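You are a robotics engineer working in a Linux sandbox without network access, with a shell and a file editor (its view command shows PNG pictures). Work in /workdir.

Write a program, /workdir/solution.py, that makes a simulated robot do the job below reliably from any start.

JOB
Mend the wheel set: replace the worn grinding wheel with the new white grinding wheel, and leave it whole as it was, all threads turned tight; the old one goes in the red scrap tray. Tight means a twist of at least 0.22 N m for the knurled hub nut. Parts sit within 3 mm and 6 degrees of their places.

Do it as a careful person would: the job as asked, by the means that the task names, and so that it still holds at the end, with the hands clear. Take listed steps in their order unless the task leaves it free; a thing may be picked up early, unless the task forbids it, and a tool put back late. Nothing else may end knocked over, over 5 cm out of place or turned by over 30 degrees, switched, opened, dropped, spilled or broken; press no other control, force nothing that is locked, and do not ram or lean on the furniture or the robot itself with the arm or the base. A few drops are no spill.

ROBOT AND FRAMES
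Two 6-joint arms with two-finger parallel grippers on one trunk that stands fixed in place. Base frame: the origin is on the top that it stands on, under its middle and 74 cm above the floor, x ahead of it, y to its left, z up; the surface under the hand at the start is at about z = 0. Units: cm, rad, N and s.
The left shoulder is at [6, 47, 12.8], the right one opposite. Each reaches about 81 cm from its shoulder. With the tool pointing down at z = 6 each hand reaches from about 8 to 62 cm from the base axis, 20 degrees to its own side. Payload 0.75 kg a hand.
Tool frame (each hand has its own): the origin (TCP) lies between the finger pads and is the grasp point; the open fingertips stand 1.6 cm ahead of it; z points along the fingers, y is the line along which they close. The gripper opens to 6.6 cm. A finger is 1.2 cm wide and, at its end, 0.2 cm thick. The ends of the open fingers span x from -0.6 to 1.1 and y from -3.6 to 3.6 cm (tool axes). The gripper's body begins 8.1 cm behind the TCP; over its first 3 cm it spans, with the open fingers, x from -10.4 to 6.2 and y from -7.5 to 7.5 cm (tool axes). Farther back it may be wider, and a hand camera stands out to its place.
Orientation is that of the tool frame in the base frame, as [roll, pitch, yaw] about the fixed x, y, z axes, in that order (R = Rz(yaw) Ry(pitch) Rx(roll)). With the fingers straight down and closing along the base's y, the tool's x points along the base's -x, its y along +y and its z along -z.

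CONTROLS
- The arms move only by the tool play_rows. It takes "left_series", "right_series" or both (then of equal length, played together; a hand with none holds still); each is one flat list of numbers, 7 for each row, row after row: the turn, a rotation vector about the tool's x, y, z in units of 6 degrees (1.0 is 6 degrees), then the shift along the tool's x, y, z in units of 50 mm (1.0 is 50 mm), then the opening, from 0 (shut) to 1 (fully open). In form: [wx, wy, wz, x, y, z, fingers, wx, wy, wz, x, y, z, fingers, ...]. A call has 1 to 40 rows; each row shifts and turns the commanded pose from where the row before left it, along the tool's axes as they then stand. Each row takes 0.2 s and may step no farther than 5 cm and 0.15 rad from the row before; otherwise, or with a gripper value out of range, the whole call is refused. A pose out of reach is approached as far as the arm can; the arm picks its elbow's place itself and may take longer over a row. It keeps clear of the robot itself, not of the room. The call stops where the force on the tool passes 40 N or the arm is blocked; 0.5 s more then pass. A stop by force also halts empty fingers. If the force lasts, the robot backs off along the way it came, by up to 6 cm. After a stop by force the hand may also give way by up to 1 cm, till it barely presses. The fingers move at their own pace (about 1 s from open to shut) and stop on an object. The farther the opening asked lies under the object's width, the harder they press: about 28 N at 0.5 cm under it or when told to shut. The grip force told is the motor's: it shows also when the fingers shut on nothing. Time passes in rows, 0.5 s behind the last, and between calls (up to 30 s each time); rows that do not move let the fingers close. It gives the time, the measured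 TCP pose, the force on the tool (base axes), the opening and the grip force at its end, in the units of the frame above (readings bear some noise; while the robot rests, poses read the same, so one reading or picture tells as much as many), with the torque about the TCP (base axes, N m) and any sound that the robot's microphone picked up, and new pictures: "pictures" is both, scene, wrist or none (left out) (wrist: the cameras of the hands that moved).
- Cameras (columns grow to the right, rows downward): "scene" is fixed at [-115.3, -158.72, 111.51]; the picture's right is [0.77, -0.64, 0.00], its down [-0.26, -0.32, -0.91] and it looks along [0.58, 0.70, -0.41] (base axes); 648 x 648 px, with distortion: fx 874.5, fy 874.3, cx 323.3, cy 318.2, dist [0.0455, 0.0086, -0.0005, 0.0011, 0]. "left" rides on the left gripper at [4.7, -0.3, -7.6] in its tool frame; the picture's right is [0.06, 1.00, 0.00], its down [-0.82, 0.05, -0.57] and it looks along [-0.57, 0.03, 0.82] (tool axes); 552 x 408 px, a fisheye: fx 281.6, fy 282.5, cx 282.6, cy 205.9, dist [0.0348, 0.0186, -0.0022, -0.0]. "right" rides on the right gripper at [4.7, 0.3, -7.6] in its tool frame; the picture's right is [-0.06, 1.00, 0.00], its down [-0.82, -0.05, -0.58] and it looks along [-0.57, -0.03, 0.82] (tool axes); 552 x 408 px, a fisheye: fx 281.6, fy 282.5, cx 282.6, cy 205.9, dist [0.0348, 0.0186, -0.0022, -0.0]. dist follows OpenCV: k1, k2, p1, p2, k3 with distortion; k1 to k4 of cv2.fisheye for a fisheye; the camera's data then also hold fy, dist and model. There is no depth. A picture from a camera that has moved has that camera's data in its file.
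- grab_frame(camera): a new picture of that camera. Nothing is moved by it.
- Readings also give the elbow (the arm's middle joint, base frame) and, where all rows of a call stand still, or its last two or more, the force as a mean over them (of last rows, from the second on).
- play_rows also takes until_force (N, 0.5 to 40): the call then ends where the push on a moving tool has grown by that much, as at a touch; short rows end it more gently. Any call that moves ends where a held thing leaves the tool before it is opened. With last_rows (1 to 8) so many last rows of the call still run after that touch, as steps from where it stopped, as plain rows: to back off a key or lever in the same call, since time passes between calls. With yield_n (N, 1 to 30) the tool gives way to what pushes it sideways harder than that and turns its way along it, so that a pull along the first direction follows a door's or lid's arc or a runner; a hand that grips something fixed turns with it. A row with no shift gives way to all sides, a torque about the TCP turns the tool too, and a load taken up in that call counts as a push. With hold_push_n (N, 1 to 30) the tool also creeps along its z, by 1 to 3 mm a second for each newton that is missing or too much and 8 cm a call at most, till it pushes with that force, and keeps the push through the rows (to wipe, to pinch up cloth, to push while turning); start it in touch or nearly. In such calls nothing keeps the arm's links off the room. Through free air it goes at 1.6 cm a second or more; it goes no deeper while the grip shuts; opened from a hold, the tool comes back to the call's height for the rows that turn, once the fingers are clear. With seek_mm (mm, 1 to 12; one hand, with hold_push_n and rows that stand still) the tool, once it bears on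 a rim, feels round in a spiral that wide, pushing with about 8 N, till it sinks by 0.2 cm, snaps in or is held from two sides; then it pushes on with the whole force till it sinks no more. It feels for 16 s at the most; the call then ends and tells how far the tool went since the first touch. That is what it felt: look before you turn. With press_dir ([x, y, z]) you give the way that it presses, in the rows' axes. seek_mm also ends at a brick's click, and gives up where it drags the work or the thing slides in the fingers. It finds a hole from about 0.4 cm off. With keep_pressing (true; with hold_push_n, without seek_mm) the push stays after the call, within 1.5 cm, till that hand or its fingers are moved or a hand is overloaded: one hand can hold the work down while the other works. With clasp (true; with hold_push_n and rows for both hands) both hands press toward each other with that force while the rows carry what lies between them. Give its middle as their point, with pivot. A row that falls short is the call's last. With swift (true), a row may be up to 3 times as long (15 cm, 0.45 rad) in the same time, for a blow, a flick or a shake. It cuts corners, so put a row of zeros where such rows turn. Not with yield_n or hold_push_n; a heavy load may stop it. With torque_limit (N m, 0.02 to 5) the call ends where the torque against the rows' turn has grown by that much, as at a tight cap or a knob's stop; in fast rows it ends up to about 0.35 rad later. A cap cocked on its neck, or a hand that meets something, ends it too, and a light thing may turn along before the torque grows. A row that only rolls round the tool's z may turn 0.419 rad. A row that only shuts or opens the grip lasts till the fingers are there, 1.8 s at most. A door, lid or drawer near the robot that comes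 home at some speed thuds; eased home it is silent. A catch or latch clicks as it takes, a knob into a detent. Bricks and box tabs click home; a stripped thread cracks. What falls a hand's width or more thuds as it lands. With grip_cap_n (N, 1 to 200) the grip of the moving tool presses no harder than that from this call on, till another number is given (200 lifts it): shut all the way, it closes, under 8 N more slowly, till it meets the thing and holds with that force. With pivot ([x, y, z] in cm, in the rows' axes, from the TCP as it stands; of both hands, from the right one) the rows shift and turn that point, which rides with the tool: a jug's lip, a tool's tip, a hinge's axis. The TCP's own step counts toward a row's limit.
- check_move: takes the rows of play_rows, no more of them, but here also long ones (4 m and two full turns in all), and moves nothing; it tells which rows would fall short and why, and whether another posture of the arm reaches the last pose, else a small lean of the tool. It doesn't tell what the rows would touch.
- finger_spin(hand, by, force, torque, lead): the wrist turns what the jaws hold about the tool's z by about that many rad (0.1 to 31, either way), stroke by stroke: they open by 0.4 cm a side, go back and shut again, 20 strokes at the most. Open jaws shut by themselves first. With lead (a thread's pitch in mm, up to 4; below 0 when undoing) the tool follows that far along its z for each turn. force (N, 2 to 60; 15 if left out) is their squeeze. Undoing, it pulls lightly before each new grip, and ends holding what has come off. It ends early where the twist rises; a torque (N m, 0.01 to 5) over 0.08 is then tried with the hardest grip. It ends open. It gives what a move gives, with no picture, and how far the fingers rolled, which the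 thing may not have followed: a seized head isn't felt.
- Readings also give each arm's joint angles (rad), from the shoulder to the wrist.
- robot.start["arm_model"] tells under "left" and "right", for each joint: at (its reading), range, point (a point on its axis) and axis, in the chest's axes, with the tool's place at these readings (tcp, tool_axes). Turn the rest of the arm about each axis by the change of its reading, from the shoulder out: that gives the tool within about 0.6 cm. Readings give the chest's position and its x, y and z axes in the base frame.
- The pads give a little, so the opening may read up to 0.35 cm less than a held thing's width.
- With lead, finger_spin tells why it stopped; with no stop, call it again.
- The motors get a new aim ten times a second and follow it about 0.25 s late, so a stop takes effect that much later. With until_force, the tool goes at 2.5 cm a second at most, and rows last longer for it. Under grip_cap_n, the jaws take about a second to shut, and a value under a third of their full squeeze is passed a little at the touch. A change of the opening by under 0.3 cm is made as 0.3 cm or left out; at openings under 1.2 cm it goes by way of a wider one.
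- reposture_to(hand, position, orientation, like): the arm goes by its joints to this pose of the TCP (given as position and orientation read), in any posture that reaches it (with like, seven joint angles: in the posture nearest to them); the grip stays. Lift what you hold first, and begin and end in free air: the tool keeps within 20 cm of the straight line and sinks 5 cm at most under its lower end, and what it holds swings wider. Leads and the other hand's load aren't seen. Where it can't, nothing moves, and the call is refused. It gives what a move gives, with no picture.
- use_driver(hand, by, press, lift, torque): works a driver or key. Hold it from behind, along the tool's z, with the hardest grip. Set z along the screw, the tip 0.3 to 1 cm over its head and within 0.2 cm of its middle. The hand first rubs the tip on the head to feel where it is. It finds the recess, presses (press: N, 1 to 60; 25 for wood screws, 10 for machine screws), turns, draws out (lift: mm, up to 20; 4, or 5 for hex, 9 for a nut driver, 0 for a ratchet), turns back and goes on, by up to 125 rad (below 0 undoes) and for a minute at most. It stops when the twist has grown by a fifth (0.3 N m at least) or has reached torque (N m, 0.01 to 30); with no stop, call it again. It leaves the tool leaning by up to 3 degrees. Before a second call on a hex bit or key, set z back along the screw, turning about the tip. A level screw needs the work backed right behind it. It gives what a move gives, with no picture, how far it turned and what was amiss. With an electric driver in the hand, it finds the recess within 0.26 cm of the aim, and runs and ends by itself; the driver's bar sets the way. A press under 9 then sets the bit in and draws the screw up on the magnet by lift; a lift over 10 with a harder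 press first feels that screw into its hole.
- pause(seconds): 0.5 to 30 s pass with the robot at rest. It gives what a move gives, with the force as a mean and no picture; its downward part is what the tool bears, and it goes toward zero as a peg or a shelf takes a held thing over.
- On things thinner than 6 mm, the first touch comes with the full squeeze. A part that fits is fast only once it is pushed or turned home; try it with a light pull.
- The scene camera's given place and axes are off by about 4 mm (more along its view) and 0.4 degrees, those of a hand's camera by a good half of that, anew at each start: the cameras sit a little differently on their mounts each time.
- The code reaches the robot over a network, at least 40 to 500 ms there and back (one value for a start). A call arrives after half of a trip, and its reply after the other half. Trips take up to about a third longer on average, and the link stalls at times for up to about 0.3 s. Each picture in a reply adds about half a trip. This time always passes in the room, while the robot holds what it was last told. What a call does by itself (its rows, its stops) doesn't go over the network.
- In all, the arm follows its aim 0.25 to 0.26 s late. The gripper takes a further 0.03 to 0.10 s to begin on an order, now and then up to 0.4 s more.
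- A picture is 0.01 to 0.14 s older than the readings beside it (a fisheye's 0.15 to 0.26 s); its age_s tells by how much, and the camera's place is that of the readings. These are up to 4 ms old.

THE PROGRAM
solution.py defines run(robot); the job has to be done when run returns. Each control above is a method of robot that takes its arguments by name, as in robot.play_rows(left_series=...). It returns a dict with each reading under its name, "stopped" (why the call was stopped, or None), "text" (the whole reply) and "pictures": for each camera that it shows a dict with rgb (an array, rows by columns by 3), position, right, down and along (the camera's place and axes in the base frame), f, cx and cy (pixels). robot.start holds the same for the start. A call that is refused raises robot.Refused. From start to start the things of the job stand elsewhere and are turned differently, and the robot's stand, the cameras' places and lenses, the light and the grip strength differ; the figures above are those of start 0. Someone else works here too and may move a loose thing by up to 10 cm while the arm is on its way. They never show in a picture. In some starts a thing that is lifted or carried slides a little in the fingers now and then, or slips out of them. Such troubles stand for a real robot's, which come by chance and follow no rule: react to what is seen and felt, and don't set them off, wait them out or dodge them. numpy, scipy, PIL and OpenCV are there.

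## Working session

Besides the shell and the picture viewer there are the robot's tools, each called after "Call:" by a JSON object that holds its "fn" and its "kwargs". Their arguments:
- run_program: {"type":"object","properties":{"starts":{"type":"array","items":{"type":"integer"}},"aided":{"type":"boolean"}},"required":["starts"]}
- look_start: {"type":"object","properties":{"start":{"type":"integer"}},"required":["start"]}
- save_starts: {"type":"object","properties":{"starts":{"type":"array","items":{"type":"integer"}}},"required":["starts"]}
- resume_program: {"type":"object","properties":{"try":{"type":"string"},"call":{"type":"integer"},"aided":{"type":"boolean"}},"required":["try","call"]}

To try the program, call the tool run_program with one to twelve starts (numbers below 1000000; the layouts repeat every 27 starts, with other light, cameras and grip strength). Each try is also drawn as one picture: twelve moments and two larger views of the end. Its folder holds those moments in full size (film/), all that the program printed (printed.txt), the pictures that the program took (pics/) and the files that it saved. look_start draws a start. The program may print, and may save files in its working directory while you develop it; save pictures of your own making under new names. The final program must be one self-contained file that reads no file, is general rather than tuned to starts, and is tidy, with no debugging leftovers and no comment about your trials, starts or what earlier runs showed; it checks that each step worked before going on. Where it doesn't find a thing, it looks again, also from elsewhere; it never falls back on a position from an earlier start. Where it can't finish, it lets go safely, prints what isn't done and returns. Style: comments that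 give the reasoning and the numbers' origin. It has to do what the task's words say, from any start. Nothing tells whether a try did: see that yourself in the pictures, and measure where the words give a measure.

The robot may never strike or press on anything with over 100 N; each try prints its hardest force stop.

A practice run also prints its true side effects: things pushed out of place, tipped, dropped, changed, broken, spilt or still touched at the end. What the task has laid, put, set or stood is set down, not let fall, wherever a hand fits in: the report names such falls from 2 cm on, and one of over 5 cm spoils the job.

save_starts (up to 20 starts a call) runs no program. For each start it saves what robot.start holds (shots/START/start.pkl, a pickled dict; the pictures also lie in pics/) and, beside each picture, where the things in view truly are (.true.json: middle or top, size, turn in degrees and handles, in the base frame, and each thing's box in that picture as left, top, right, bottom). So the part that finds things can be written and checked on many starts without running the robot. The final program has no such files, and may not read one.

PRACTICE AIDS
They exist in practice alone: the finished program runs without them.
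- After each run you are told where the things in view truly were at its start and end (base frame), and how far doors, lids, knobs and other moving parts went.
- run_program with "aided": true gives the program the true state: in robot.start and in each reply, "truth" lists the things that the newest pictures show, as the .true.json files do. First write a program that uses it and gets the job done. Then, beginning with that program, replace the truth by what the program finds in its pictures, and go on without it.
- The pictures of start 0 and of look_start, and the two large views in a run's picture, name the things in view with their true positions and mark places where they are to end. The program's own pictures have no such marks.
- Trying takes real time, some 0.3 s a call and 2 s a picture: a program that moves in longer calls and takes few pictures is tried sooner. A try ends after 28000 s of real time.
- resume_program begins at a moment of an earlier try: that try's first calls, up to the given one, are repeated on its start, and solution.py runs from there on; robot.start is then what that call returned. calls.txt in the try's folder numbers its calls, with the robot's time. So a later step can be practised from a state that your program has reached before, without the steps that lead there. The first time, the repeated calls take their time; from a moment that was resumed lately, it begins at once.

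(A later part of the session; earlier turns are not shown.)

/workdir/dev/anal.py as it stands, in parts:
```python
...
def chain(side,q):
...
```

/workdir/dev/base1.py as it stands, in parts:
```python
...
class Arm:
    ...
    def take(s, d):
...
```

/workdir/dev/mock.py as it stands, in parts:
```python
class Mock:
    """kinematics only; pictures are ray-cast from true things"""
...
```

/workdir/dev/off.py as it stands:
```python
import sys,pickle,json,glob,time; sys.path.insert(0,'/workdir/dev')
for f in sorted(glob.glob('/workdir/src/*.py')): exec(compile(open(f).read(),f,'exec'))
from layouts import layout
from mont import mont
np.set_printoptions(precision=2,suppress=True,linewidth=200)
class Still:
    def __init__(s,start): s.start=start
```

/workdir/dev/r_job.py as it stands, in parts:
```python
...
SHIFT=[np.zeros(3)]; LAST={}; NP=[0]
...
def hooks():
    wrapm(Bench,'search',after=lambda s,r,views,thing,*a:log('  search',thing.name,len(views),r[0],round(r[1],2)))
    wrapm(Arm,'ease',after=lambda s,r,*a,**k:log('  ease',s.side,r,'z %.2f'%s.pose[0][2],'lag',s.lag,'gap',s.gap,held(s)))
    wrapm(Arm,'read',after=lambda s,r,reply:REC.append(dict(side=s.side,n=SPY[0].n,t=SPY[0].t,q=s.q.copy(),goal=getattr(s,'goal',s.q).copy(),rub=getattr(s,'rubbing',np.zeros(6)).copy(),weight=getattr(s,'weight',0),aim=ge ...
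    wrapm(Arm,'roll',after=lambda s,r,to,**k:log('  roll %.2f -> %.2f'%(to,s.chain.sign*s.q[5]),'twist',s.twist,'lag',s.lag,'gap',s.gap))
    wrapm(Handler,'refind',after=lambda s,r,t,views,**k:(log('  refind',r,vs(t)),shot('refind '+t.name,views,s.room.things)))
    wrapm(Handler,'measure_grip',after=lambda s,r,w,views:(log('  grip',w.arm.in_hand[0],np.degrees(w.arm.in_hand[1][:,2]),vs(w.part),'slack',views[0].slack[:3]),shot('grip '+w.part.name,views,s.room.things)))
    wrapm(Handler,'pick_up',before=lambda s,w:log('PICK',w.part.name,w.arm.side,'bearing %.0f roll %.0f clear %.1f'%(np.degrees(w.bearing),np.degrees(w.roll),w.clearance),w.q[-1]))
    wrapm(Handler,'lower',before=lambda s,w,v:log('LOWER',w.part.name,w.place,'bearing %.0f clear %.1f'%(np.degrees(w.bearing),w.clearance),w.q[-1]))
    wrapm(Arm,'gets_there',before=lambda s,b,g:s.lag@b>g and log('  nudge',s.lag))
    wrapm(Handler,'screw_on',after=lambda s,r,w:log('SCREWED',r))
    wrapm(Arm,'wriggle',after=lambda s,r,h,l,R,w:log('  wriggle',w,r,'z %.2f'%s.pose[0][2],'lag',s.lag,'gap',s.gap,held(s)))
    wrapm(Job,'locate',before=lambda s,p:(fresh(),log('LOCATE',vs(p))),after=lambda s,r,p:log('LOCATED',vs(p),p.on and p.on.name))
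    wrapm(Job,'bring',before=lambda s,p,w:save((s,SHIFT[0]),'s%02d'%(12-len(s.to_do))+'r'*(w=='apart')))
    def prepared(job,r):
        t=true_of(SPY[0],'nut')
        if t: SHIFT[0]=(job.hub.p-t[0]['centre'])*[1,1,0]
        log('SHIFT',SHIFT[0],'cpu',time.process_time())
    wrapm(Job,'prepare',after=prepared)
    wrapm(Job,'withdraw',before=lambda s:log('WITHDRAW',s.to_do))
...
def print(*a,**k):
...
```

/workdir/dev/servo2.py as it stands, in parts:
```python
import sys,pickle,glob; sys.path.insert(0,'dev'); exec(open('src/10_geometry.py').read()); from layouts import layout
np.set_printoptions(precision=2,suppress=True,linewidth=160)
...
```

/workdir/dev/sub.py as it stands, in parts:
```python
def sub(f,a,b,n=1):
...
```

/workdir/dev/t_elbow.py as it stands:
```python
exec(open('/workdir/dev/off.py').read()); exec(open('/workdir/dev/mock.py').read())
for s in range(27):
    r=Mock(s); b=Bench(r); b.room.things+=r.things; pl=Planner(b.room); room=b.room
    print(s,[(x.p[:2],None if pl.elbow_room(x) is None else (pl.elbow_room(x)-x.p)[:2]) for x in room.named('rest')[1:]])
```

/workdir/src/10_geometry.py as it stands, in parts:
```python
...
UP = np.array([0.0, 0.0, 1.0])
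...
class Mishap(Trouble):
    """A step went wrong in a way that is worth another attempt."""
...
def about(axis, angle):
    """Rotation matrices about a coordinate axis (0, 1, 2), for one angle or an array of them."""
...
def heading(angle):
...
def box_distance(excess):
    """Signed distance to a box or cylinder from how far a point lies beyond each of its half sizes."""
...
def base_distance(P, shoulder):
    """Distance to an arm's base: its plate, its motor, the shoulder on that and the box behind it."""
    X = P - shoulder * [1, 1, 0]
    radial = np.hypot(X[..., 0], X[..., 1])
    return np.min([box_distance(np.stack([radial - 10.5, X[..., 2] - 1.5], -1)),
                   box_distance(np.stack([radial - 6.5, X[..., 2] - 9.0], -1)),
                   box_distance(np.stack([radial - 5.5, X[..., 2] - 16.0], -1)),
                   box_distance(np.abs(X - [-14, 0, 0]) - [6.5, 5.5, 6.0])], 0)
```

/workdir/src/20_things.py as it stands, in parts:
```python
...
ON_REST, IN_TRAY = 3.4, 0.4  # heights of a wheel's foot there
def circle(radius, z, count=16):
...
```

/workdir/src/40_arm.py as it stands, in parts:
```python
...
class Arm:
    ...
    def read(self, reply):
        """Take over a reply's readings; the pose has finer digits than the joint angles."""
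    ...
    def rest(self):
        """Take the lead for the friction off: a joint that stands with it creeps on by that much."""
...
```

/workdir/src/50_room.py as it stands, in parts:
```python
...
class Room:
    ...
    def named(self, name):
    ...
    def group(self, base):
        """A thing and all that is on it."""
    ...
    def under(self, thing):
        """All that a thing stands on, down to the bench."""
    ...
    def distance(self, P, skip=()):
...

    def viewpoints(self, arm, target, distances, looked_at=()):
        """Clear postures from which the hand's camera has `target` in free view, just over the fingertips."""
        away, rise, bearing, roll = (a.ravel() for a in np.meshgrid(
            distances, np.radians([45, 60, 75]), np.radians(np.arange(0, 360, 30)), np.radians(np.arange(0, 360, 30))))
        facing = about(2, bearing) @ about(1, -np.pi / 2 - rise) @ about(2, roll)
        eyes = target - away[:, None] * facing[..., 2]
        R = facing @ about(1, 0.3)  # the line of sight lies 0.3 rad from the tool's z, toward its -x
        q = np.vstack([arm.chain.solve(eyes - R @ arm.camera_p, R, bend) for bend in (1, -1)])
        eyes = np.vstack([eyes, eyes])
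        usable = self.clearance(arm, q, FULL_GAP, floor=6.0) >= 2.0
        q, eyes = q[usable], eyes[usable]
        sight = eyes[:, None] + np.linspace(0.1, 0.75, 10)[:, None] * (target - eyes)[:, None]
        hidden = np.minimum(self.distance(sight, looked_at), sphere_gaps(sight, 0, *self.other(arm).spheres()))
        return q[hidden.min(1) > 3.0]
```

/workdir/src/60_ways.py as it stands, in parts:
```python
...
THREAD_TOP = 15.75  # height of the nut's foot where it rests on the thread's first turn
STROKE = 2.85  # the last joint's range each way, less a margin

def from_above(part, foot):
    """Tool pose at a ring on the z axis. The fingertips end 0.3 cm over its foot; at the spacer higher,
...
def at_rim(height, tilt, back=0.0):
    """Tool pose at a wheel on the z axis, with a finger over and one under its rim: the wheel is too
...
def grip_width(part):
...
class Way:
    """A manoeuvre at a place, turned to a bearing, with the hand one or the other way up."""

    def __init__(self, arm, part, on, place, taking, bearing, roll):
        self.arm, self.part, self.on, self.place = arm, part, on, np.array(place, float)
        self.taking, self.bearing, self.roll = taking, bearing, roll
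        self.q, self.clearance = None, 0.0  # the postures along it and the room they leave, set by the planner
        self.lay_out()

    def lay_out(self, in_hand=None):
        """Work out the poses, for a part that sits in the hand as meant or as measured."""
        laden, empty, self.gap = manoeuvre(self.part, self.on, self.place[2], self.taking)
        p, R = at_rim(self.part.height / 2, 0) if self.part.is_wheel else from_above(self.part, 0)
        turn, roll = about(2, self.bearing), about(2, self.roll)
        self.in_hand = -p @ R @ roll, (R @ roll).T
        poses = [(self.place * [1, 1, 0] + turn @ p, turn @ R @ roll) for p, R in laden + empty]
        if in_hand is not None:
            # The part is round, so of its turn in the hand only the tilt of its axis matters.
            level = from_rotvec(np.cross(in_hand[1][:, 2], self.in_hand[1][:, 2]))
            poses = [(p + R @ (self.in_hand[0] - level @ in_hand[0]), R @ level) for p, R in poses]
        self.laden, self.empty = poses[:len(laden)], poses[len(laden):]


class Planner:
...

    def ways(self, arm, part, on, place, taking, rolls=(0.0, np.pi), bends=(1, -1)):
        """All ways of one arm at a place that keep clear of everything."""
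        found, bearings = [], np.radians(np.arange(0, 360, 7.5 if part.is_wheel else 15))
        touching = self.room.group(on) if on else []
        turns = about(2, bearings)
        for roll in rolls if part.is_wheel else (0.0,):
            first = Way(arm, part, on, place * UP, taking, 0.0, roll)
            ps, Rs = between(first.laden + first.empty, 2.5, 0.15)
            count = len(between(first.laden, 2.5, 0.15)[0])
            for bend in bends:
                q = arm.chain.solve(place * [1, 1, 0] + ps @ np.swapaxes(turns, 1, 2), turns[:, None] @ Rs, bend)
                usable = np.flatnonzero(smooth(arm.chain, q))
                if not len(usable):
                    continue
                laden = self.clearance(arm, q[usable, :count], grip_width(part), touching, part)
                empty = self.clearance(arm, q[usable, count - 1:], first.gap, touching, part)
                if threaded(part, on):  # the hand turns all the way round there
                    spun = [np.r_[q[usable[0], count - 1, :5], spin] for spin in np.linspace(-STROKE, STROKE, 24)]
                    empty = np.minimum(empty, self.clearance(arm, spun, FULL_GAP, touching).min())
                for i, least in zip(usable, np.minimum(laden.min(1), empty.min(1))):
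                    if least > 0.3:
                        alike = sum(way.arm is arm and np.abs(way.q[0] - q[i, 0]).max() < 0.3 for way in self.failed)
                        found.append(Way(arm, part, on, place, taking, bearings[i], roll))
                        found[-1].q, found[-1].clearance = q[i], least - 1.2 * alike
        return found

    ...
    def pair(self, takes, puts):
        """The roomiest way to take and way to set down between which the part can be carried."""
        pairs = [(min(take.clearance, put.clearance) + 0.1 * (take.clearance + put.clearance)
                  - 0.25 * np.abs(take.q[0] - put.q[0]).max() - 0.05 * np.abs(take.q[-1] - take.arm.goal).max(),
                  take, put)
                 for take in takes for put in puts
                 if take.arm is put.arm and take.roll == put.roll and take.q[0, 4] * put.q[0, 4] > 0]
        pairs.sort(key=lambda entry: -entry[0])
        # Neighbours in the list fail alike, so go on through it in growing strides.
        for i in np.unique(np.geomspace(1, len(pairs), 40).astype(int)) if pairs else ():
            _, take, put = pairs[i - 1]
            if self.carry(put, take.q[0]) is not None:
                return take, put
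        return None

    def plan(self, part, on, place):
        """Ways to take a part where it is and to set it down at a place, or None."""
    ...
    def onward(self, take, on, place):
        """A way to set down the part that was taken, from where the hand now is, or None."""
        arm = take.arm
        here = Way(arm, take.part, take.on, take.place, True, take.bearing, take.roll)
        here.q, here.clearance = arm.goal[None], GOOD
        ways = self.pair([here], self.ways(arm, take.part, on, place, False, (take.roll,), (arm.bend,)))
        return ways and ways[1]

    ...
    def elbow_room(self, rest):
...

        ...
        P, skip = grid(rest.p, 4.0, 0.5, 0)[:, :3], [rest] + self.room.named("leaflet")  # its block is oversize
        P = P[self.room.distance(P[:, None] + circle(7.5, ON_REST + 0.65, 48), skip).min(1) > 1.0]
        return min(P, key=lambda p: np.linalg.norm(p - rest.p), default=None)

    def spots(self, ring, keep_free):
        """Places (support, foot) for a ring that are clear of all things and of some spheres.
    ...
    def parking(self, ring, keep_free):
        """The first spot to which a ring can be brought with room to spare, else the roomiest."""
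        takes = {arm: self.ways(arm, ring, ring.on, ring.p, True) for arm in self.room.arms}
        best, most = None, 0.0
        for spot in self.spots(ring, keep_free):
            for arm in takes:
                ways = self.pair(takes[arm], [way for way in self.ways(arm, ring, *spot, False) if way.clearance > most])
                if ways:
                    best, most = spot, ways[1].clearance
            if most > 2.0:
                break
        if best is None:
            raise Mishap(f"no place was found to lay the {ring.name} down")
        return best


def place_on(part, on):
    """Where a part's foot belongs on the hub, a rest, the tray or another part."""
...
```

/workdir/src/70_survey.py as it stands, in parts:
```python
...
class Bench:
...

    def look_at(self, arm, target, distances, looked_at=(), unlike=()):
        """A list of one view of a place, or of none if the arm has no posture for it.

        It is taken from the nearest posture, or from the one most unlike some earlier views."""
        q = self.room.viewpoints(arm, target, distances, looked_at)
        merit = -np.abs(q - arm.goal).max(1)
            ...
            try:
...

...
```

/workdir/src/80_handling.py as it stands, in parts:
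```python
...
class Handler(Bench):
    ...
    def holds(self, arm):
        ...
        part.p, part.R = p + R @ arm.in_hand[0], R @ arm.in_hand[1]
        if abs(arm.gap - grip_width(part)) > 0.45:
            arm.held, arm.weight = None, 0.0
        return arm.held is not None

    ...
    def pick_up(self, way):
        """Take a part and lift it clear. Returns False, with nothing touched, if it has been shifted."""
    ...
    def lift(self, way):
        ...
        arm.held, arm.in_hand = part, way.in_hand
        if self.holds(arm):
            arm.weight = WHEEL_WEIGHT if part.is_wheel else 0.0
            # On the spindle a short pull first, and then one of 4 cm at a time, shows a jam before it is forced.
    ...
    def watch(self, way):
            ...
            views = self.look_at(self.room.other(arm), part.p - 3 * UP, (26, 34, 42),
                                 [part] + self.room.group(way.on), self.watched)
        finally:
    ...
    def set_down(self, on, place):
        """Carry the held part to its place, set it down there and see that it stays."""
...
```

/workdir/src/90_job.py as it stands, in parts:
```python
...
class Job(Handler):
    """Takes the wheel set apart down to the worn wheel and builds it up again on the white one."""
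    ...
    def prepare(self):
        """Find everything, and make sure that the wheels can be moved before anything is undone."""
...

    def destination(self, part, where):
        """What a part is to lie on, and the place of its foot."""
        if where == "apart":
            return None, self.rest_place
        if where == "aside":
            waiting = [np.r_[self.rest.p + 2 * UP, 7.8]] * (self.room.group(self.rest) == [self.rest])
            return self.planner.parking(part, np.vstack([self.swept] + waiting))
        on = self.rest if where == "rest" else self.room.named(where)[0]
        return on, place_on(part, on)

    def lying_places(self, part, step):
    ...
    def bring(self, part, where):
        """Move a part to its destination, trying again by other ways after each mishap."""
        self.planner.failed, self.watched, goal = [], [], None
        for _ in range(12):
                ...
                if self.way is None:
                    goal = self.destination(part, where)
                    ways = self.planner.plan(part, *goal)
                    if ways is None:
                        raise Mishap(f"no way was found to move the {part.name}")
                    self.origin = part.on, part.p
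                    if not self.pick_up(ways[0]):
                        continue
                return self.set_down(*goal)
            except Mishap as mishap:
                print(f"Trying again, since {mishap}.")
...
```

View /tmp/m.png

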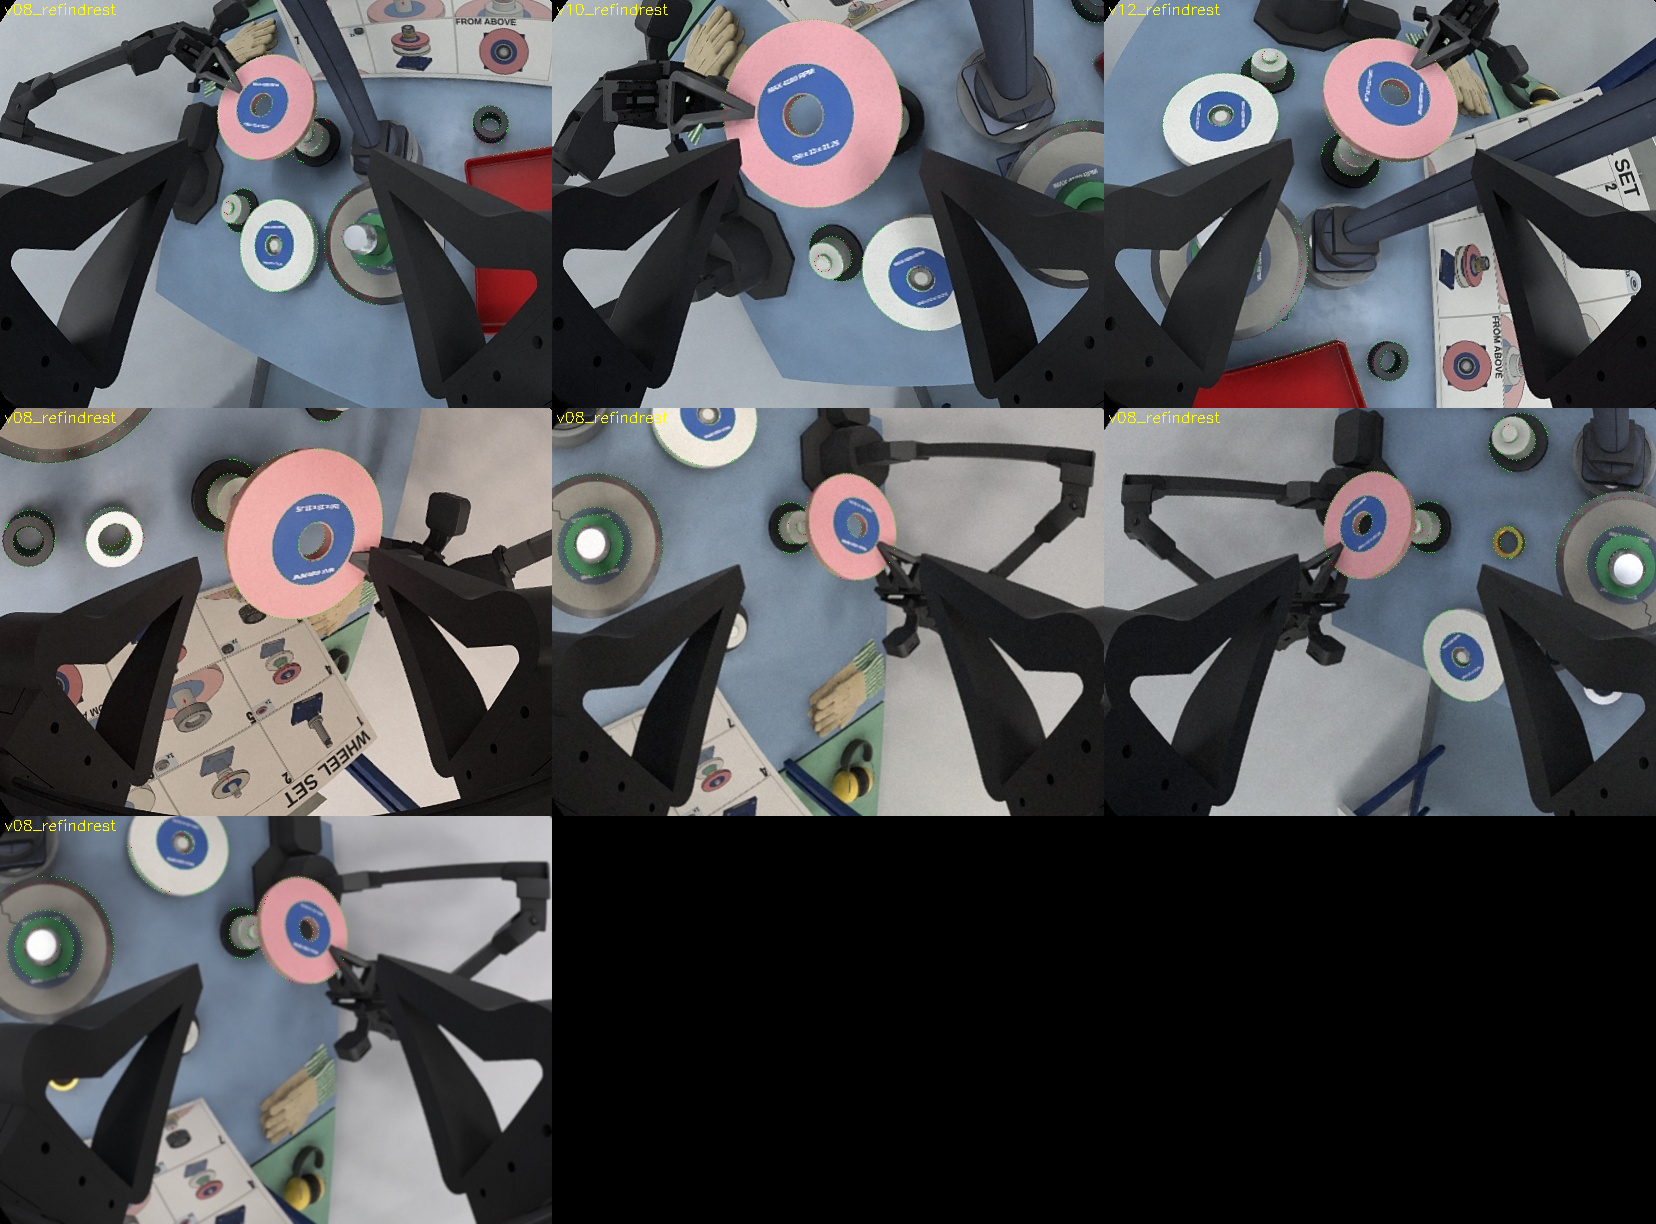

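```bash
cd /workdir; cat > /tmp/e.py <<'EOF'
exec(open('/workdir/dev/sub.py').read())
sub('src/10_geometry.py','''    """Distance to an arm's base: its plate, its motor, the shoulder on that and the box behind it."""
    X = P - shoulder * [1, 1, 0]
    radial = np.hypot(X[..., 0], X[..., 1])
    return np.min([box_distance(np.stack([radial - 10.5, X[..., 2] - 1.5], -1)),
                   box_distance(np.stack([radial - 6.5, X[..., 2] - 9.0], -1)),
''','''    """Distance to an arm's base: a cone round its plate and motor, the shoulder and the box behind it."""
    X = P - shoulder * [1, 1, 0]
    radial = np.hypot(X[..., 0], X[..., 1])
    cone = radial - np.interp(X[..., 2], (1.5, 9.0), (10.5, 6.5))
    return np.min([box_distance(np.stack([0.88 * cone, X[..., 2] - 9.0], -1)),
''')
sub('src/50_room.py','''    def viewpoints(self, arm, target, distances, looked_at=()):
        """Clear postures from which the hand's camera has `target` in free view, just over the fingertips."""
''','''    def viewpoints(self, arm, target, distances, looked_at=(), below=None):
        """Clear postures from which the hand's camera has `target` in free view, just over the fingertips.

        below: a thing under the target whose top has to show as well."""
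''')
sub('src/50_room.py','''        return q[hidden.min(1) > 3.0]''','''        usable = hidden.min(1) > 3.0
        if below is not None:
            sight = eyes[:, None] + np.linspace(0.3, 0.9, 25)[:, None] * (below.p + below.height * UP - eyes)[:, None]
            usable &= self.distance(sight, [below]).min(1) > 0.6
        return q[usable]''')
sub('src/50_room.py','''np.radians([45, 60, 75])''','''np.radians([45, 60, 75] + [38] * (below is not None))''')
sub('src/70_survey.py','''    def look_at(self, arm, target, distances, looked_at=(), unlike=()):''','''    def look_at(self, arm, target, distances, looked_at=(), unlike=(), below=None):''')
sub('src/70_survey.py','''self.room.viewpoints(arm, target, distances, looked_at)''','''self.room.viewpoints(arm, target, distances, looked_at, below)''')
sub('src/80_handling.py','''                                 [part] + self.room.group(way.on), self.watched)''','''                                 [part] + self.room.group(way.on), self.watched,
                                 way.on if way.on.name == "rest" else None)''')
# holds
sub('src/80_handling.py','''        if abs(arm.gap - grip_width(part)) > 0.45:
            arm.held''','''        if arm.gap < grip_width(part) - 0.45:  # the pads give by up to 0.35 cm
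            arm.held''')
sub('src/80_handling.py','''        if self.holds(arm):
            arm.weight = WHEEL''','''        if self.holds(arm) and arm.gap < grip_width(part) + 0.45:
            arm.weight = WHEEL''')
# ways with a hold
sub('src/60_ways.py','''STROKE = 2.85''','''LEANS = (0.45, -0.45, 0.8, -0.8)  # of the hand at a ring that stands where it can't be reached from straight above
STROKE = 2.85''')
sub('src/60_ways.py','''    """A manoeuvre at a place, turned to a bearing, with the hand one or the other way up."""

    def __init__(self, arm, part, on, place, taking, bearing, roll):
        self.arm, self.part, self.on, self.place = arm, part, on, np.array(place, float)
        self.taking, self.bearing, self.roll = taking, bearing, roll
''','''    """A manoeuvre at a place, turned to a bearing. The `hold` is an angle of the hand on the part:
    at a wheel a half roll or none, at a ring its lean about the line between the pads."""

    def __init__(self, arm, part, on, place, taking, bearing, hold):
        self.arm, self.part, self.on, self.place = arm, part, on, np.array(place, float)
        self.taking, self.bearing, self.hold = taking, bearing, hold
''')
sub('src/60_ways.py','''        p, R = at_rim(self.part.height / 2, 0) if self.part.is_wheel else from_above(self.part, 0)
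        turn, roll = about(2, self.bearing), about(2, self.roll)
        self.in_hand = -p @ R @ roll, (R @ roll).T
        poses = [(self.place * [1, 1, 0] + turn @ p, turn @ R @ roll) for p, R in laden + empty]
''','''        if self.part.is_wheel:
            (p, R), hold, shift = at_rim(self.part.height / 2, 0), about(2, self.hold), np.zeros(3)
        else:
            # The pads touch a ring 1 cm ahead of the TCP. A leaning fingertip's corner needs more height.
            (p, R), hold = from_above(self.part, 0), about(1, self.hold)
            shift = (1 - 0.35 * abs(self.hold)) * UP - hold @ UP
        turn = about(2, self.bearing)
        self.in_hand = -(p + R @ shift) @ R @ hold, (R @ hold).T
        poses = [(self.place * [1, 1, 0] + turn @ (p + R @ shift), turn @ R @ hold) for p, R in laden + empty]
''')
sub('src/60_ways.py','''    def ways(self, arm, part, on, place, taking, rolls=(0.0, np.pi), bends=(1, -1)):''','''    def ways(self, arm, part, on, place, taking, holds=None, bends=(1, -1)):''')
sub('src/60_ways.py','''        for roll in rolls if part.is_wheel else (0.0,):
            first = Way(arm, part, on, place * UP, taking, 0.0, roll)''','''        for hold in holds or ((0.0, np.pi) if part.is_wheel else (0.0,)):
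            first = Way(arm, part, on, place * UP, taking, 0.0, hold)''')
sub('src/60_ways.py','''bearings[i], roll))''','''bearings[i], hold))''')
sub('src/60_ways.py','''take.roll == put.roll''','''take.hold == put.hold''')
sub('src/60_ways.py','''take.bearing, take.roll)''','''take.bearing, take.hold)''')
sub('src/60_ways.py','''(take.roll,), (arm.bend,))''','''(take.hold,), (arm.bend,))''')
sub('src/60_ways.py','''        P = P[self.room.distance(P[:, None] + circle(7.5, ON_REST + 0.65, 48), skip).min(1) > 1.0]
''','''        P = P[self.room.distance(P[:, None] + circle(7.5, ON_REST + 0.65, 48), skip).min(1) > 1.0]
        for arm in self.room.arms:  # a wheel's far edge dips to 2.2 cm as it is set down
            P = P[base_distance(P[:, None] + circle(7.5, 2.2, 48), arm.chain.shoulder).min(1) > 0.6]
''')
sub('src/60_ways.py','''        """The first spot to which a ring can be brought with room to spare, else the roomiest."""
        takes = {arm: self.ways(arm, ring, ring.on, ring.p, True) for arm in self.room.arms}
        best, most = None, 0.0
        for spot in self.spots(ring, keep_free):
            for arm in takes:
                ways = self.pair(takes[arm], [way for way in self.ways(arm, ring, *spot, False) if way.clearance > most])
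                if ways:
                    best, most = spot, ways[1].clearance
            if most > 2.0:
                break
        if best is None:
            raise Mishap(f"no place was found to lay the {ring.name} down")
        return best
''','''        """Ways to bring a ring to the first spot with room to spare, else to the roomiest; or None.

        The hand leans if it has to, but only toward a spot from which it can take the ring upright."""
        spots, best = self.spots(ring, keep_free), None
        for holds in ((0.0,), LEANS):
            takes = {arm: self.ways(arm, ring, ring.on, ring.p, True, holds) for arm in self.room.arms}
            for spot, arm in itertools.product(spots, filter(takes.get, takes)):
                most = best[1].clearance if best else 0.0
                if most > 2.0:
                    break
                puts = [way for way in self.ways(arm, ring, *spot, False) if way.clearance > most]
                if puts and holds is LEANS:
                    puts = self.ways(arm, ring, *spot, False, {take.hold for take in takes[arm]})
                best = self.pair(takes[arm], [way for way in puts if way.clearance > most]) or best
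            if best:
                return best
        return None
''')
sub('src/90_job.py','''    def destination(self, part, where):
        """What a part is to lie on, and the place of its foot."""
        if where == "apart":
            return None, self.rest_place
        if where == "aside":
            waiting = [np.r_[self.rest.p + 2 * UP, 7.8]] * (self.room.group(self.rest) == [self.rest])
            return self.planner.parking(part, np.vstack([self.swept] + waiting))
        on = self.rest if where == "rest" else self.room.named(where)[0]
        return on, place_on(part, on)
''','''    def plan(self, part, where):
        """Ways to take a part and to set it down at its destination, or None."""
        if where == "apart":
            return self.planner.plan(part, None, self.rest_place)
        if where == "aside":
            waiting = [np.r_[self.rest.p + 2 * UP, 7.8]] * (self.room.group(self.rest) == [self.rest])
            return self.planner.parking(part, np.vstack([self.swept] + waiting))
        on = self.rest if where == "rest" else self.room.named(where)[0]
        return self.planner.plan(part, on, place_on(part, on))
''')
sub('src/90_job.py','''                    goal = self.destination(part, where)
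                    ways = self.planner.plan(part, *goal)
                    if ways is None:
                        raise Mishap(f"no way was found to move the {part.name}")
                    self.origin = part.on, part.p
                    if not self.pick_up(ways[0]):
                        continue
                return self.set_down(*goal)
''','''                    ways = self.plan(part, where)
                    # A ring that has come to lie in a tight corner is first fetched out of it.
                    detour = ways is None and where == "hub" and not part.is_wheel
                    ways = self.plan(part, "aside") if detour else ways
                    if ways is None:
                        raise Mishap(f"no way was found to move the {part.name}")
                    self.origin, goal = (part.on, part.p), (ways[1].on, ways[1].place)
                    if not self.pick_up(ways[0]):
                        continue
                self.set_down(*goal)
                if not detour:
                    return
                continue
''')
sub('src/90_job.py','''self.planner.failed, self.watched, goal = [], [], None''','''self.planner.failed, self.watched = [], []''')
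sub('dev/r_job.py',"np.degrees(w.roll)","np.degrees(w.hold)")
EOF
python3 /tmp/e.py; sed -n '/def bring/,/could not be brought/p' src/90_job.py; export OMP_NUM_THREADS=1 OPENBLAS_NUM_THREADS=1; python3 dev/t_elbow.py | awk 'length>0' | sed 's/array//g'
```

```text
    def bring(self, part, where):
        """Move a part to its destination, trying again by other ways after each mishap."""
        self.planner.failed, self.watched = [], []
        for _ in range(12):
            self.way = self.way if any(arm.held for arm in self.arms) else None
            try:
                if self.way is None:
                    ways = self.plan(part, where)
                    # A ring that has come to lie in a tight corner is first fetched out of it.
                    detour = ways is None and where == "hub" and not part.is_wheel
                    ways = self.plan(part, "aside") if detour else ways
                    if ways is None:
                        raise Mishap(f"no way was found to move the {part.name}")
                    self.origin, goal = (part.on, part.p), (ways[1].on, ways[1].place)
                    if not self.pick_up(ways[0]):
                        continue
                self.set_down(*goal)
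                if not detour:
                    return
                continue
            except Mishap as mishap:
                print(f"Trying again, since {mishap}.")
                self.planner.failed += [self.way] * (self.way is not None)
            if not any(arm.held for arm in self.arms):
                self.locate(part)
                if self.has_arrived(part, where):
                    return
        raise Trouble(f"the {part.name} could not be brought to its place")
0 [(([33. , 13.5]), ([0., 0.])), (([19. , 28.5]), ([0., 0.]))]
1 [(([ -3. , -13.5]), ([0., 0.])), (([ 11. , -28.5]), ([0., 0.]))]
2 [(([33. , 23.5]), ([0., 0.])), (([19. , 38.5]), ([ 2., -2.]))]
3 [(([ -3. , -13.5]), ([0., 0.])), (([ 11. , -28.5]), ([0., 0.]))]
4 [(([28. , 18.5]), ([0., 0.])), (([14. , 33.5]), ([ 3.5, -1. ]))]
5 [(([33. , 23.5]), ([0., 0.])), (([19. , 38.5]), ([ 2., -2.]))]
6 [(([33. , 23.5]), ([0., 0.])), (([19. , 38.5]), ([ 2., -2.]))]
7 [(([33. , 23.5]), ([0., 0.])), (([19. , 38.5]), ([ 2., -2.]))]
8 [(([33. , 23.5]), ([0., 0.])), (([19. , 38.5]), ([ 2.5, -1.5]))]
9 [(([33. , 18.5]), ([0., 0.])), (([19. , 33.5]), ([0., 0.]))]
10 [(([28. , 18.5]), ([0., 0.])), (([14. , 33.5]), ([ 1. , -2.5]))]
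11 [(([33. , 23.5]), ([0., 0.])), (([19. , 38.5]), None)]
12 [(([33. , 23.5]), ([0., 0.])), (([19. , 38.5]), ([ 2., -2.]))]
13 [(([28. , 18.5]), ([0., 0.])), (([14. , 33.5]), ([ 1. , -2.5]))]
14 [(([33. , 23.5]), ([0., 0.])), (([19. , 38.5]), ([ 2., -2.]))]
15 [(([28. , 18.5]), ([0., 0.])), (([14. , 33.5]), ([ 1. , -2.5]))]
16 [(([33. , 23.5]), ([0., 0.])), (([19. , 38.5]), ([ 3. , -0.5]))]
17 [(([ -3. , -13.5]), ([0., 0.])), (([ 11. , -28.5]), ([0., 0.]))]
18 [(([28. , 18.5]), ([0., 0.])), (([14. , 33.5]), ([ 1. , -2.5]))]
19 [(([ -3. , -13.5]), ([0., 0.])), (([ 11. , -28.5]), None)]
20 [(([33. , 23.5]), ([0., 0.])), (([19. , 38.5]), ([ 2., -2.]))]
21 [(([ -3. , -13.5]), ([0., 0.])), (([ 11. , -28.5]), ([0., 0.]))]
22 [(([ -3. , -13.5]), ([0., 0.])), (([ 11. , -28.5]), ([0., 0.]))]
23 [(([28. , 18.5]), ([0., 0.])), (([14. , 33.5]), None)]
24 [(([ -3. , -13.5]), ([0., 0.])), (([ 11. , -28.5]), ([0., 0.]))]
25 [(([ -3. , -13.5]), ([0., 0.])), (([ 11. , -28.5]), ([0., 0.]))]
26 [(([28. , 18.5]), ([0., 0.])), (([14. , 33.5]), ([ 1. , -2.5]))]
```

```bash
cd /workdir; cat > dev/t_plan.py <<'EOF'
exec(open('/workdir/dev/off.py').read()); exec(open('/workdir/dev/mock.py').read())
import os
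NS=int(os.environ.get('NS',0)); rng=np.random.default_rng(1)
for s in map(int,sys.argv[1:]):
    t=time.time(); r=Mock(s); b=Job(r); b.room.things+=r.things; pl=b.planner; room=b.room; hub=b.hub=room.named('hub')[0]; room.middle=hub.p
    for a in b.arms: a.q=a.goal=a.home.copy()
    b.survey=lambda:None; out='%2d'%s
    def shifted(part,where):
        global out
        w=b.plan(part,where); out+=' SHIFT %s %s'%(b.rest_place-part.p,w and '%.1f'%w[0].clearance); part.p=b.rest_place
    b.bring=shifted
    try: b.prepare()
    except Trouble as e: print(out,e); continue
    out+=' rest %s |'%b.rest.p[:2]; moves=''
    for n,where in b.to_do:
        part=room.named(n)[0]
        if NS and where=='hub':
            base=([part]+room.under(part))[-1]; grp=[part]+room.under(part); old=[x.p for x in grp]; res=''
            for k in range(200):
                if len(res)>=NS: break
                d=rng.uniform(4,10)*heading(rng.uniform(0,6.28)); 
                P=np.vstack([x.p+d+circle(x.radius,z) for x in grp for z in (0.2,x.height)])
                if room.distance(P,grp).min()<1.0 or min(base_distance(P,a.chain.shoulder).min() for a in b.arms)<0.5: continue
                for x,o in zip(grp,old): x.p=o+d
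                w=b.plan(part,where); c='.'
                if not w and not part.is_wheel: w=b.plan(part,'aside'); c='l' if w and w[0].hold else 'd'
                res+=c if w else 'X'
                if not w: print('    none',n,part.p,flush=True)
                for x,o in zip(grp,old): x.p=o
            moves+=' %s:%s'%(n[:2],res)
        w=b.plan(part,where)
        if not w: out+=' FAIL '+n; break
        on,place=w[1].on,w[1].place
        out+=' %s:%s%.1f/%.1f'%(n[:2],w[0].arm.side[0],w[0].clearance,w[1].clearance)+('' if where!='aside' else '[%d,%d%s]'%(*place[:2],' ON '+on.name if on else ''))
        part.p,part.on=place,on
    print(out,moves,'%.0fs'%(time.time()-t),flush=True)
EOF
export OMP_NUM_THREADS=1 OPENBLAS_NUM_THREADS=1; timeout 570 python3 dev/t_plan.py $(seq 0 26)
```

```text
 0 rest [33.  13.5] | nu:l2.1/2.5[34,-2] co:l2.5/2.5[22,17] fl:r2.5/2.5[2,-18] pi:l2.5/2.5 sp:l2.5/2.5[38,25] wo:r2.1/2.5 wh:l1.4/2.2 sp:l2.5/2.5 pi:l2.5/2.5 fl:r2.0/2.5 co:l2.0/2.5 nu:r2.0/2.1  16s
 1 rest [ 11.  -28.5] | nu:l2.1/2.2[26,-3] co:r2.5/2.5[12,-13] fl:l2.5/2.5[28,4] pi:r2.4/2.5 sp:l2.5/2.3[6,22] wo:l2.4/2.5 wh:r2.5/2.4 sp:l2.3/2.5 pi:r2.5/2.5 fl:r2.0/2.5 co:r2.0/2.5 nu:l2.0/2.1  15s
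 2 rest [33.  23.5] | nu:l2.1/2.2[32,1] co:l2.5/2.4[28,-4] fl:l2.5/2.5[34,9] pi:l2.5/2.5 sp:l2.5/2.5[40,3] wo:r1.9/2.5 wh:l1.7/1.8 sp:l2.5/2.5 pi:l2.5/2.5 fl:l2.0/2.5 co:l2.0/2.5 nu:l2.0/2.1  12s
 3 rest [ -3.  -13.5] | nu:l2.1/2.5[4,22] co:l2.5/2.5[-4,14] fl:r2.5/2.5[-6,-25] pi:r2.1/1.8 sp:l2.5/2.3[26,4] wo:l1.7/2.4 wh:r2.5/2.5 sp:r2.3/2.5 pi:r2.5/2.5 fl:r2.0/2.5 co:l2.0/2.5 nu:l2.0/2.1  15s
 4 rest [28.  18.5] | nu:l2.1/2.2[27,-3] co:r2.5/2.3[23,-9] fl:l2.5/2.5[29,4] pi:l2.5/2.5 sp:r2.5/2.5[-1,-13] wo:r2.1/2.5 wh:l2.5/2.1 sp:r2.5/2.5 pi:l2.5/2.5 fl:r2.0/2.5 co:r2.0/2.5 nu:l2.0/2.1  14s
 5 rest [33.  23.5] | nu:l2.1/2.2[32,1] co:l2.5/2.4[28,-4] fl:l2.5/2.5[34,9] pi:l2.5/2.5 sp:l2.5/2.5[34,9 ON flange] wo:r1.6/2.5 wh:l2.2/1.8 sp:l2.5/2.5 pi:l2.5/2.5 fl:l2.0/2.5 co:l2.0/2.5 nu:l2.0/2.1  12s
 6 rest [33.  23.5] | nu:l2.1/2.2[32,1] co:l2.5/2.5[34,9] fl:l2.5/2.5[34,9 ON collar] pi:l2.5/2.5 sp:l2.5/2.5[34,9 ON flange] wo:r1.3/2.5 wh:l2.0/1.8 sp:l2.5/2.5 pi:l2.5/2.5 fl:l2.5/2.5 co:l2.0/2.5 nu:l2.0/2.1  13s
 7 rest [33.  23.5] | nu:l2.1/2.2[32,1] co:l2.5/2.2[24,-6] fl:l2.5/2.5[34,9] pi:l2.5/2.5 sp:l2.5/2.0[10,-6] wo:r1.5/2.5 wh:l2.0/1.8 sp:l2.0/2.5 pi:l2.5/2.5 fl:l2.0/2.5 co:l2.0/2.5 nu:l2.0/2.1  13s
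 8 rest [33.  23.5] | nu:l2.1/2.2[32,1] co:l2.5/2.5[34,9] fl:l2.5/2.5[34,9 ON collar] pi:l2.5/2.5 sp:l2.5/2.5[34,9 ON flange] wo:r0.9/2.4 wh:l2.3/1.8 sp:l2.5/2.5 pi:l2.5/2.5 fl:l2.5/2.5 co:l2.0/2.5 nu:l2.0/2.1  14s
 9 rest [33.  18.5] | nu:l2.1/2.1[32,-3] co:l2.5/2.5[34,4] fl:r2.5/2.1[4,-13] pi:l2.5/2.5 sp:r2.5/2.5[2,-21] wo:r0.9/2.5 wh:l1.8/1.8 sp:r2.5/2.5 pi:l2.5/2.5 fl:r2.0/2.5 co:l2.0/2.5 nu:l2.0/2.1  15s
10 rest [28.  18.5] | nu:l2.1/2.2[27,-3] co:l2.5/2.5[29,4] fl:r2.5/2.3[-1,-13] pi:l2.5/2.5 sp:l2.5/2.5[33,30] wo:r0.9/2.5 wh:l1.1/1.8 sp:l2.5/2.5 pi:l2.5/2.5 fl:r2.0/2.5 co:r2.0/2.5 nu:l2.0/2.1  14s
11 rest [33.  23.5] | nu:l2.1/2.2[32,1] co:l2.5/2.4[28,-4] fl:l2.5/2.5[34,9] pi:l2.5/2.5 sp:l2.5/2.5[14,-6] wo:r1.7/2.5 wh:l2.5/2.5 sp:l2.5/2.5 pi:l2.5/2.5 fl:l2.0/2.5 co:l2.0/2.5 nu:l2.0/2.1  11s
12 rest [33.  23.5] | nu:l2.1/2.2[32,1] co:l2.5/2.5[34,9] fl:l2.5/2.0[6,-10] pi:l2.5/2.5 sp:l2.5/2.5[30,37] wo:r2.1/2.5 wh:l1.8/1.8 sp:l2.5/2.5 pi:l2.5/2.5 fl:l2.0/2.5 co:l2.0/2.5 nu:l2.0/2.1  13s
13 rest [28.  18.5] | nu:l2.1/2.5[29,2] co:l2.5/2.5[13,20] fl:l2.5/2.3[31,-5] pi:l2.5/2.5 sp:r2.5/2.5[29,-13] wo:r1.7/2.5 wh:l1.3/0.8 sp:r2.5/2.5 pi:l2.5/2.5 fl:r2.0/2.5 co:l2.0/2.5 nu:r2.0/2.1  12s
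14 rest [33.  23.5] | nu:l2.1/2.2[32,1] co:l2.5/2.1[4,13] fl:l2.5/2.5[26,-6] pi:l2.5/2.5 sp:l2.5/2.0[10,-6] wo:r2.1/2.5 wh:l2.1/1.8 sp:l2.0/2.5 pi:l2.5/2.5 fl:l2.0/2.5 co:l2.0/2.5 nu:l2.0/2.1  11s
15 rest [28.  18.5] | nu:l2.1/2.5[29,2] co:r2.5/2.5[31,-9] fl:l2.5/2.5[35,28] pi:l2.5/2.5 sp:r2.5/2.4[33,-25] wo:r1.1/2.5 wh:l0.7/1.8 sp:r2.3/2.5 pi:l2.5/2.5 fl:l2.0/2.5 co:r2.0/2.5 nu:r2.0/2.1  11s
16 rest [33.  23.5] | nu:l2.1/2.2[32,1] co:l2.5/2.2[24,-6] fl:l2.5/2.5[34,9] pi:l2.5/2.5 sp:l2.5/2.0[10,-6] wo:r1.5/2.5 wh:l2.5/2.5 sp:l2.0/2.5 pi:l2.5/2.5 fl:l2.0/2.5 co:l2.0/2.5 nu:l2.0/2.1  9s
17 rest [ 11.  -28.5] | nu:r2.1/2.5[10,-13] co:l2.5/2.2[28,4] fl:l2.5/2.5[6,22] pi:r1.9/2.5 sp:l2.5/2.5[-2,20] wo:l1.9/2.5 wh:r2.5/2.4 sp:l2.5/2.5 pi:r2.5/2.5 fl:l2.0/2.5 co:r2.0/2.5 nu:r2.0/2.1  12s
18 rest [28.  18.5] | nu:l2.1/2.2[27,-3] co:l2.5/2.5[29,4] fl:r2.5/2.5[-1,-13] pi:l2.1/2.5 sp:r2.5/2.0[33,-9] wo:r2.3/2.5 wh:l1.2/1.8 sp:r2.0/2.5 pi:l2.5/2.5 fl:r2.0/2.5 co:r2.0/2.5 nu:l2.0/2.1  12s
19 the wheels cannot be moved without touching something
20 rest [33.  23.5] | nu:l2.1/2.2[32,1] co:l2.5/2.4[28,-4] fl:l2.5/2.5[34,9] pi:l2.5/2.5 sp:l2.5/2.5[30,37] wo:r1.6/2.5 wh:l2.4/1.8 sp:l2.5/2.5 pi:l2.5/2.5 fl:l2.0/2.5 co:l2.0/2.5 nu:l2.0/2.1  12s
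21 rest [ -3.  -13.5] | nu:l2.1/2.1[26,8] co:l2.5/2.5[-4,14] fl:l2.5/2.5[4,22] pi:r2.5/1.8 sp:r2.5/2.5[-8,-25] wo:l1.7/2.2 wh:r2.5/1.8 sp:r2.5/2.5 pi:r2.3/2.3 fl:l2.0/2.5 co:l2.0/2.5 nu:l2.0/2.1  13s
22 rest [ -3.  -13.5] | nu:r2.1/2.5[-4,-25] co:l2.5/2.3[-8,30] fl:l2.5/2.5[26,36] pi:r2.5/2.5 sp:r2.5/2.5[22,-33] wo:l1.7/2.5 wh:r2.5/2.5 sp:r2.5/2.5 pi:r2.5/2.5 fl:l2.0/2.5 co:l2.0/2.5 nu:r2.0/2.1  13s
23 rest [28.  18.5] | nu:l2.1/2.5[29,2] co:l2.5/2.2[31,-5] fl:r2.5/2.3[-1,-13] pi:l1.6/2.5 sp:r2.5/2.5[31,-13] wo:r1.7/2.5 wh:l2.5/2.3 sp:r2.5/2.5 pi:l2.5/2.5 fl:r2.0/2.5 co:r2.0/2.5 nu:r2.0/2.1  8s
24 rest [ -3.  -13.5] | nu:l2.1/2.4[28,6] co:l2.5/2.5[2,20] fl:r2.5/2.5[-6,-25] pi:r2.5/2.5 sp:r2.5/2.5[22,-33] wo:l1.5/2.5 wh:r2.5/2.5 sp:r2.5/2.5 pi:r2.5/2.5 fl:r2.0/2.5 co:l2.0/2.5 nu:l2.0/2.1  14s
25 rest [ -3.  -13.5] | nu:l2.1/2.5[4,20] co:l2.5/2.5[-4,18] fl:r2.5/2.5[22,-23] pi:r2.5/2.5 sp:r2.5/2.5[-8,-25] wo:l2.0/2.5 wh:r2.5/2.5 sp:r2.5/2.5 pi:r2.5/2.5 fl:r2.0/2.5 co:l2.0/2.5 nu:l2.0/2.1  12s
26 rest [28.  18.5] | nu:l2.1/2.5[29,2] co:l2.5/2.5[13,20] fl:r2.5/2.1[1,-13] pi:l2.5/2.5 sp:r2.5/2.5[5,-21] wo:r0.8/2.5 wh:l1.2/0.8 sp:r2.4/2.5 pi:l2.5/2.5 fl:r2.0/2.5 co:l2.0/2.5 nu:r2.0/2.1  11s
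```

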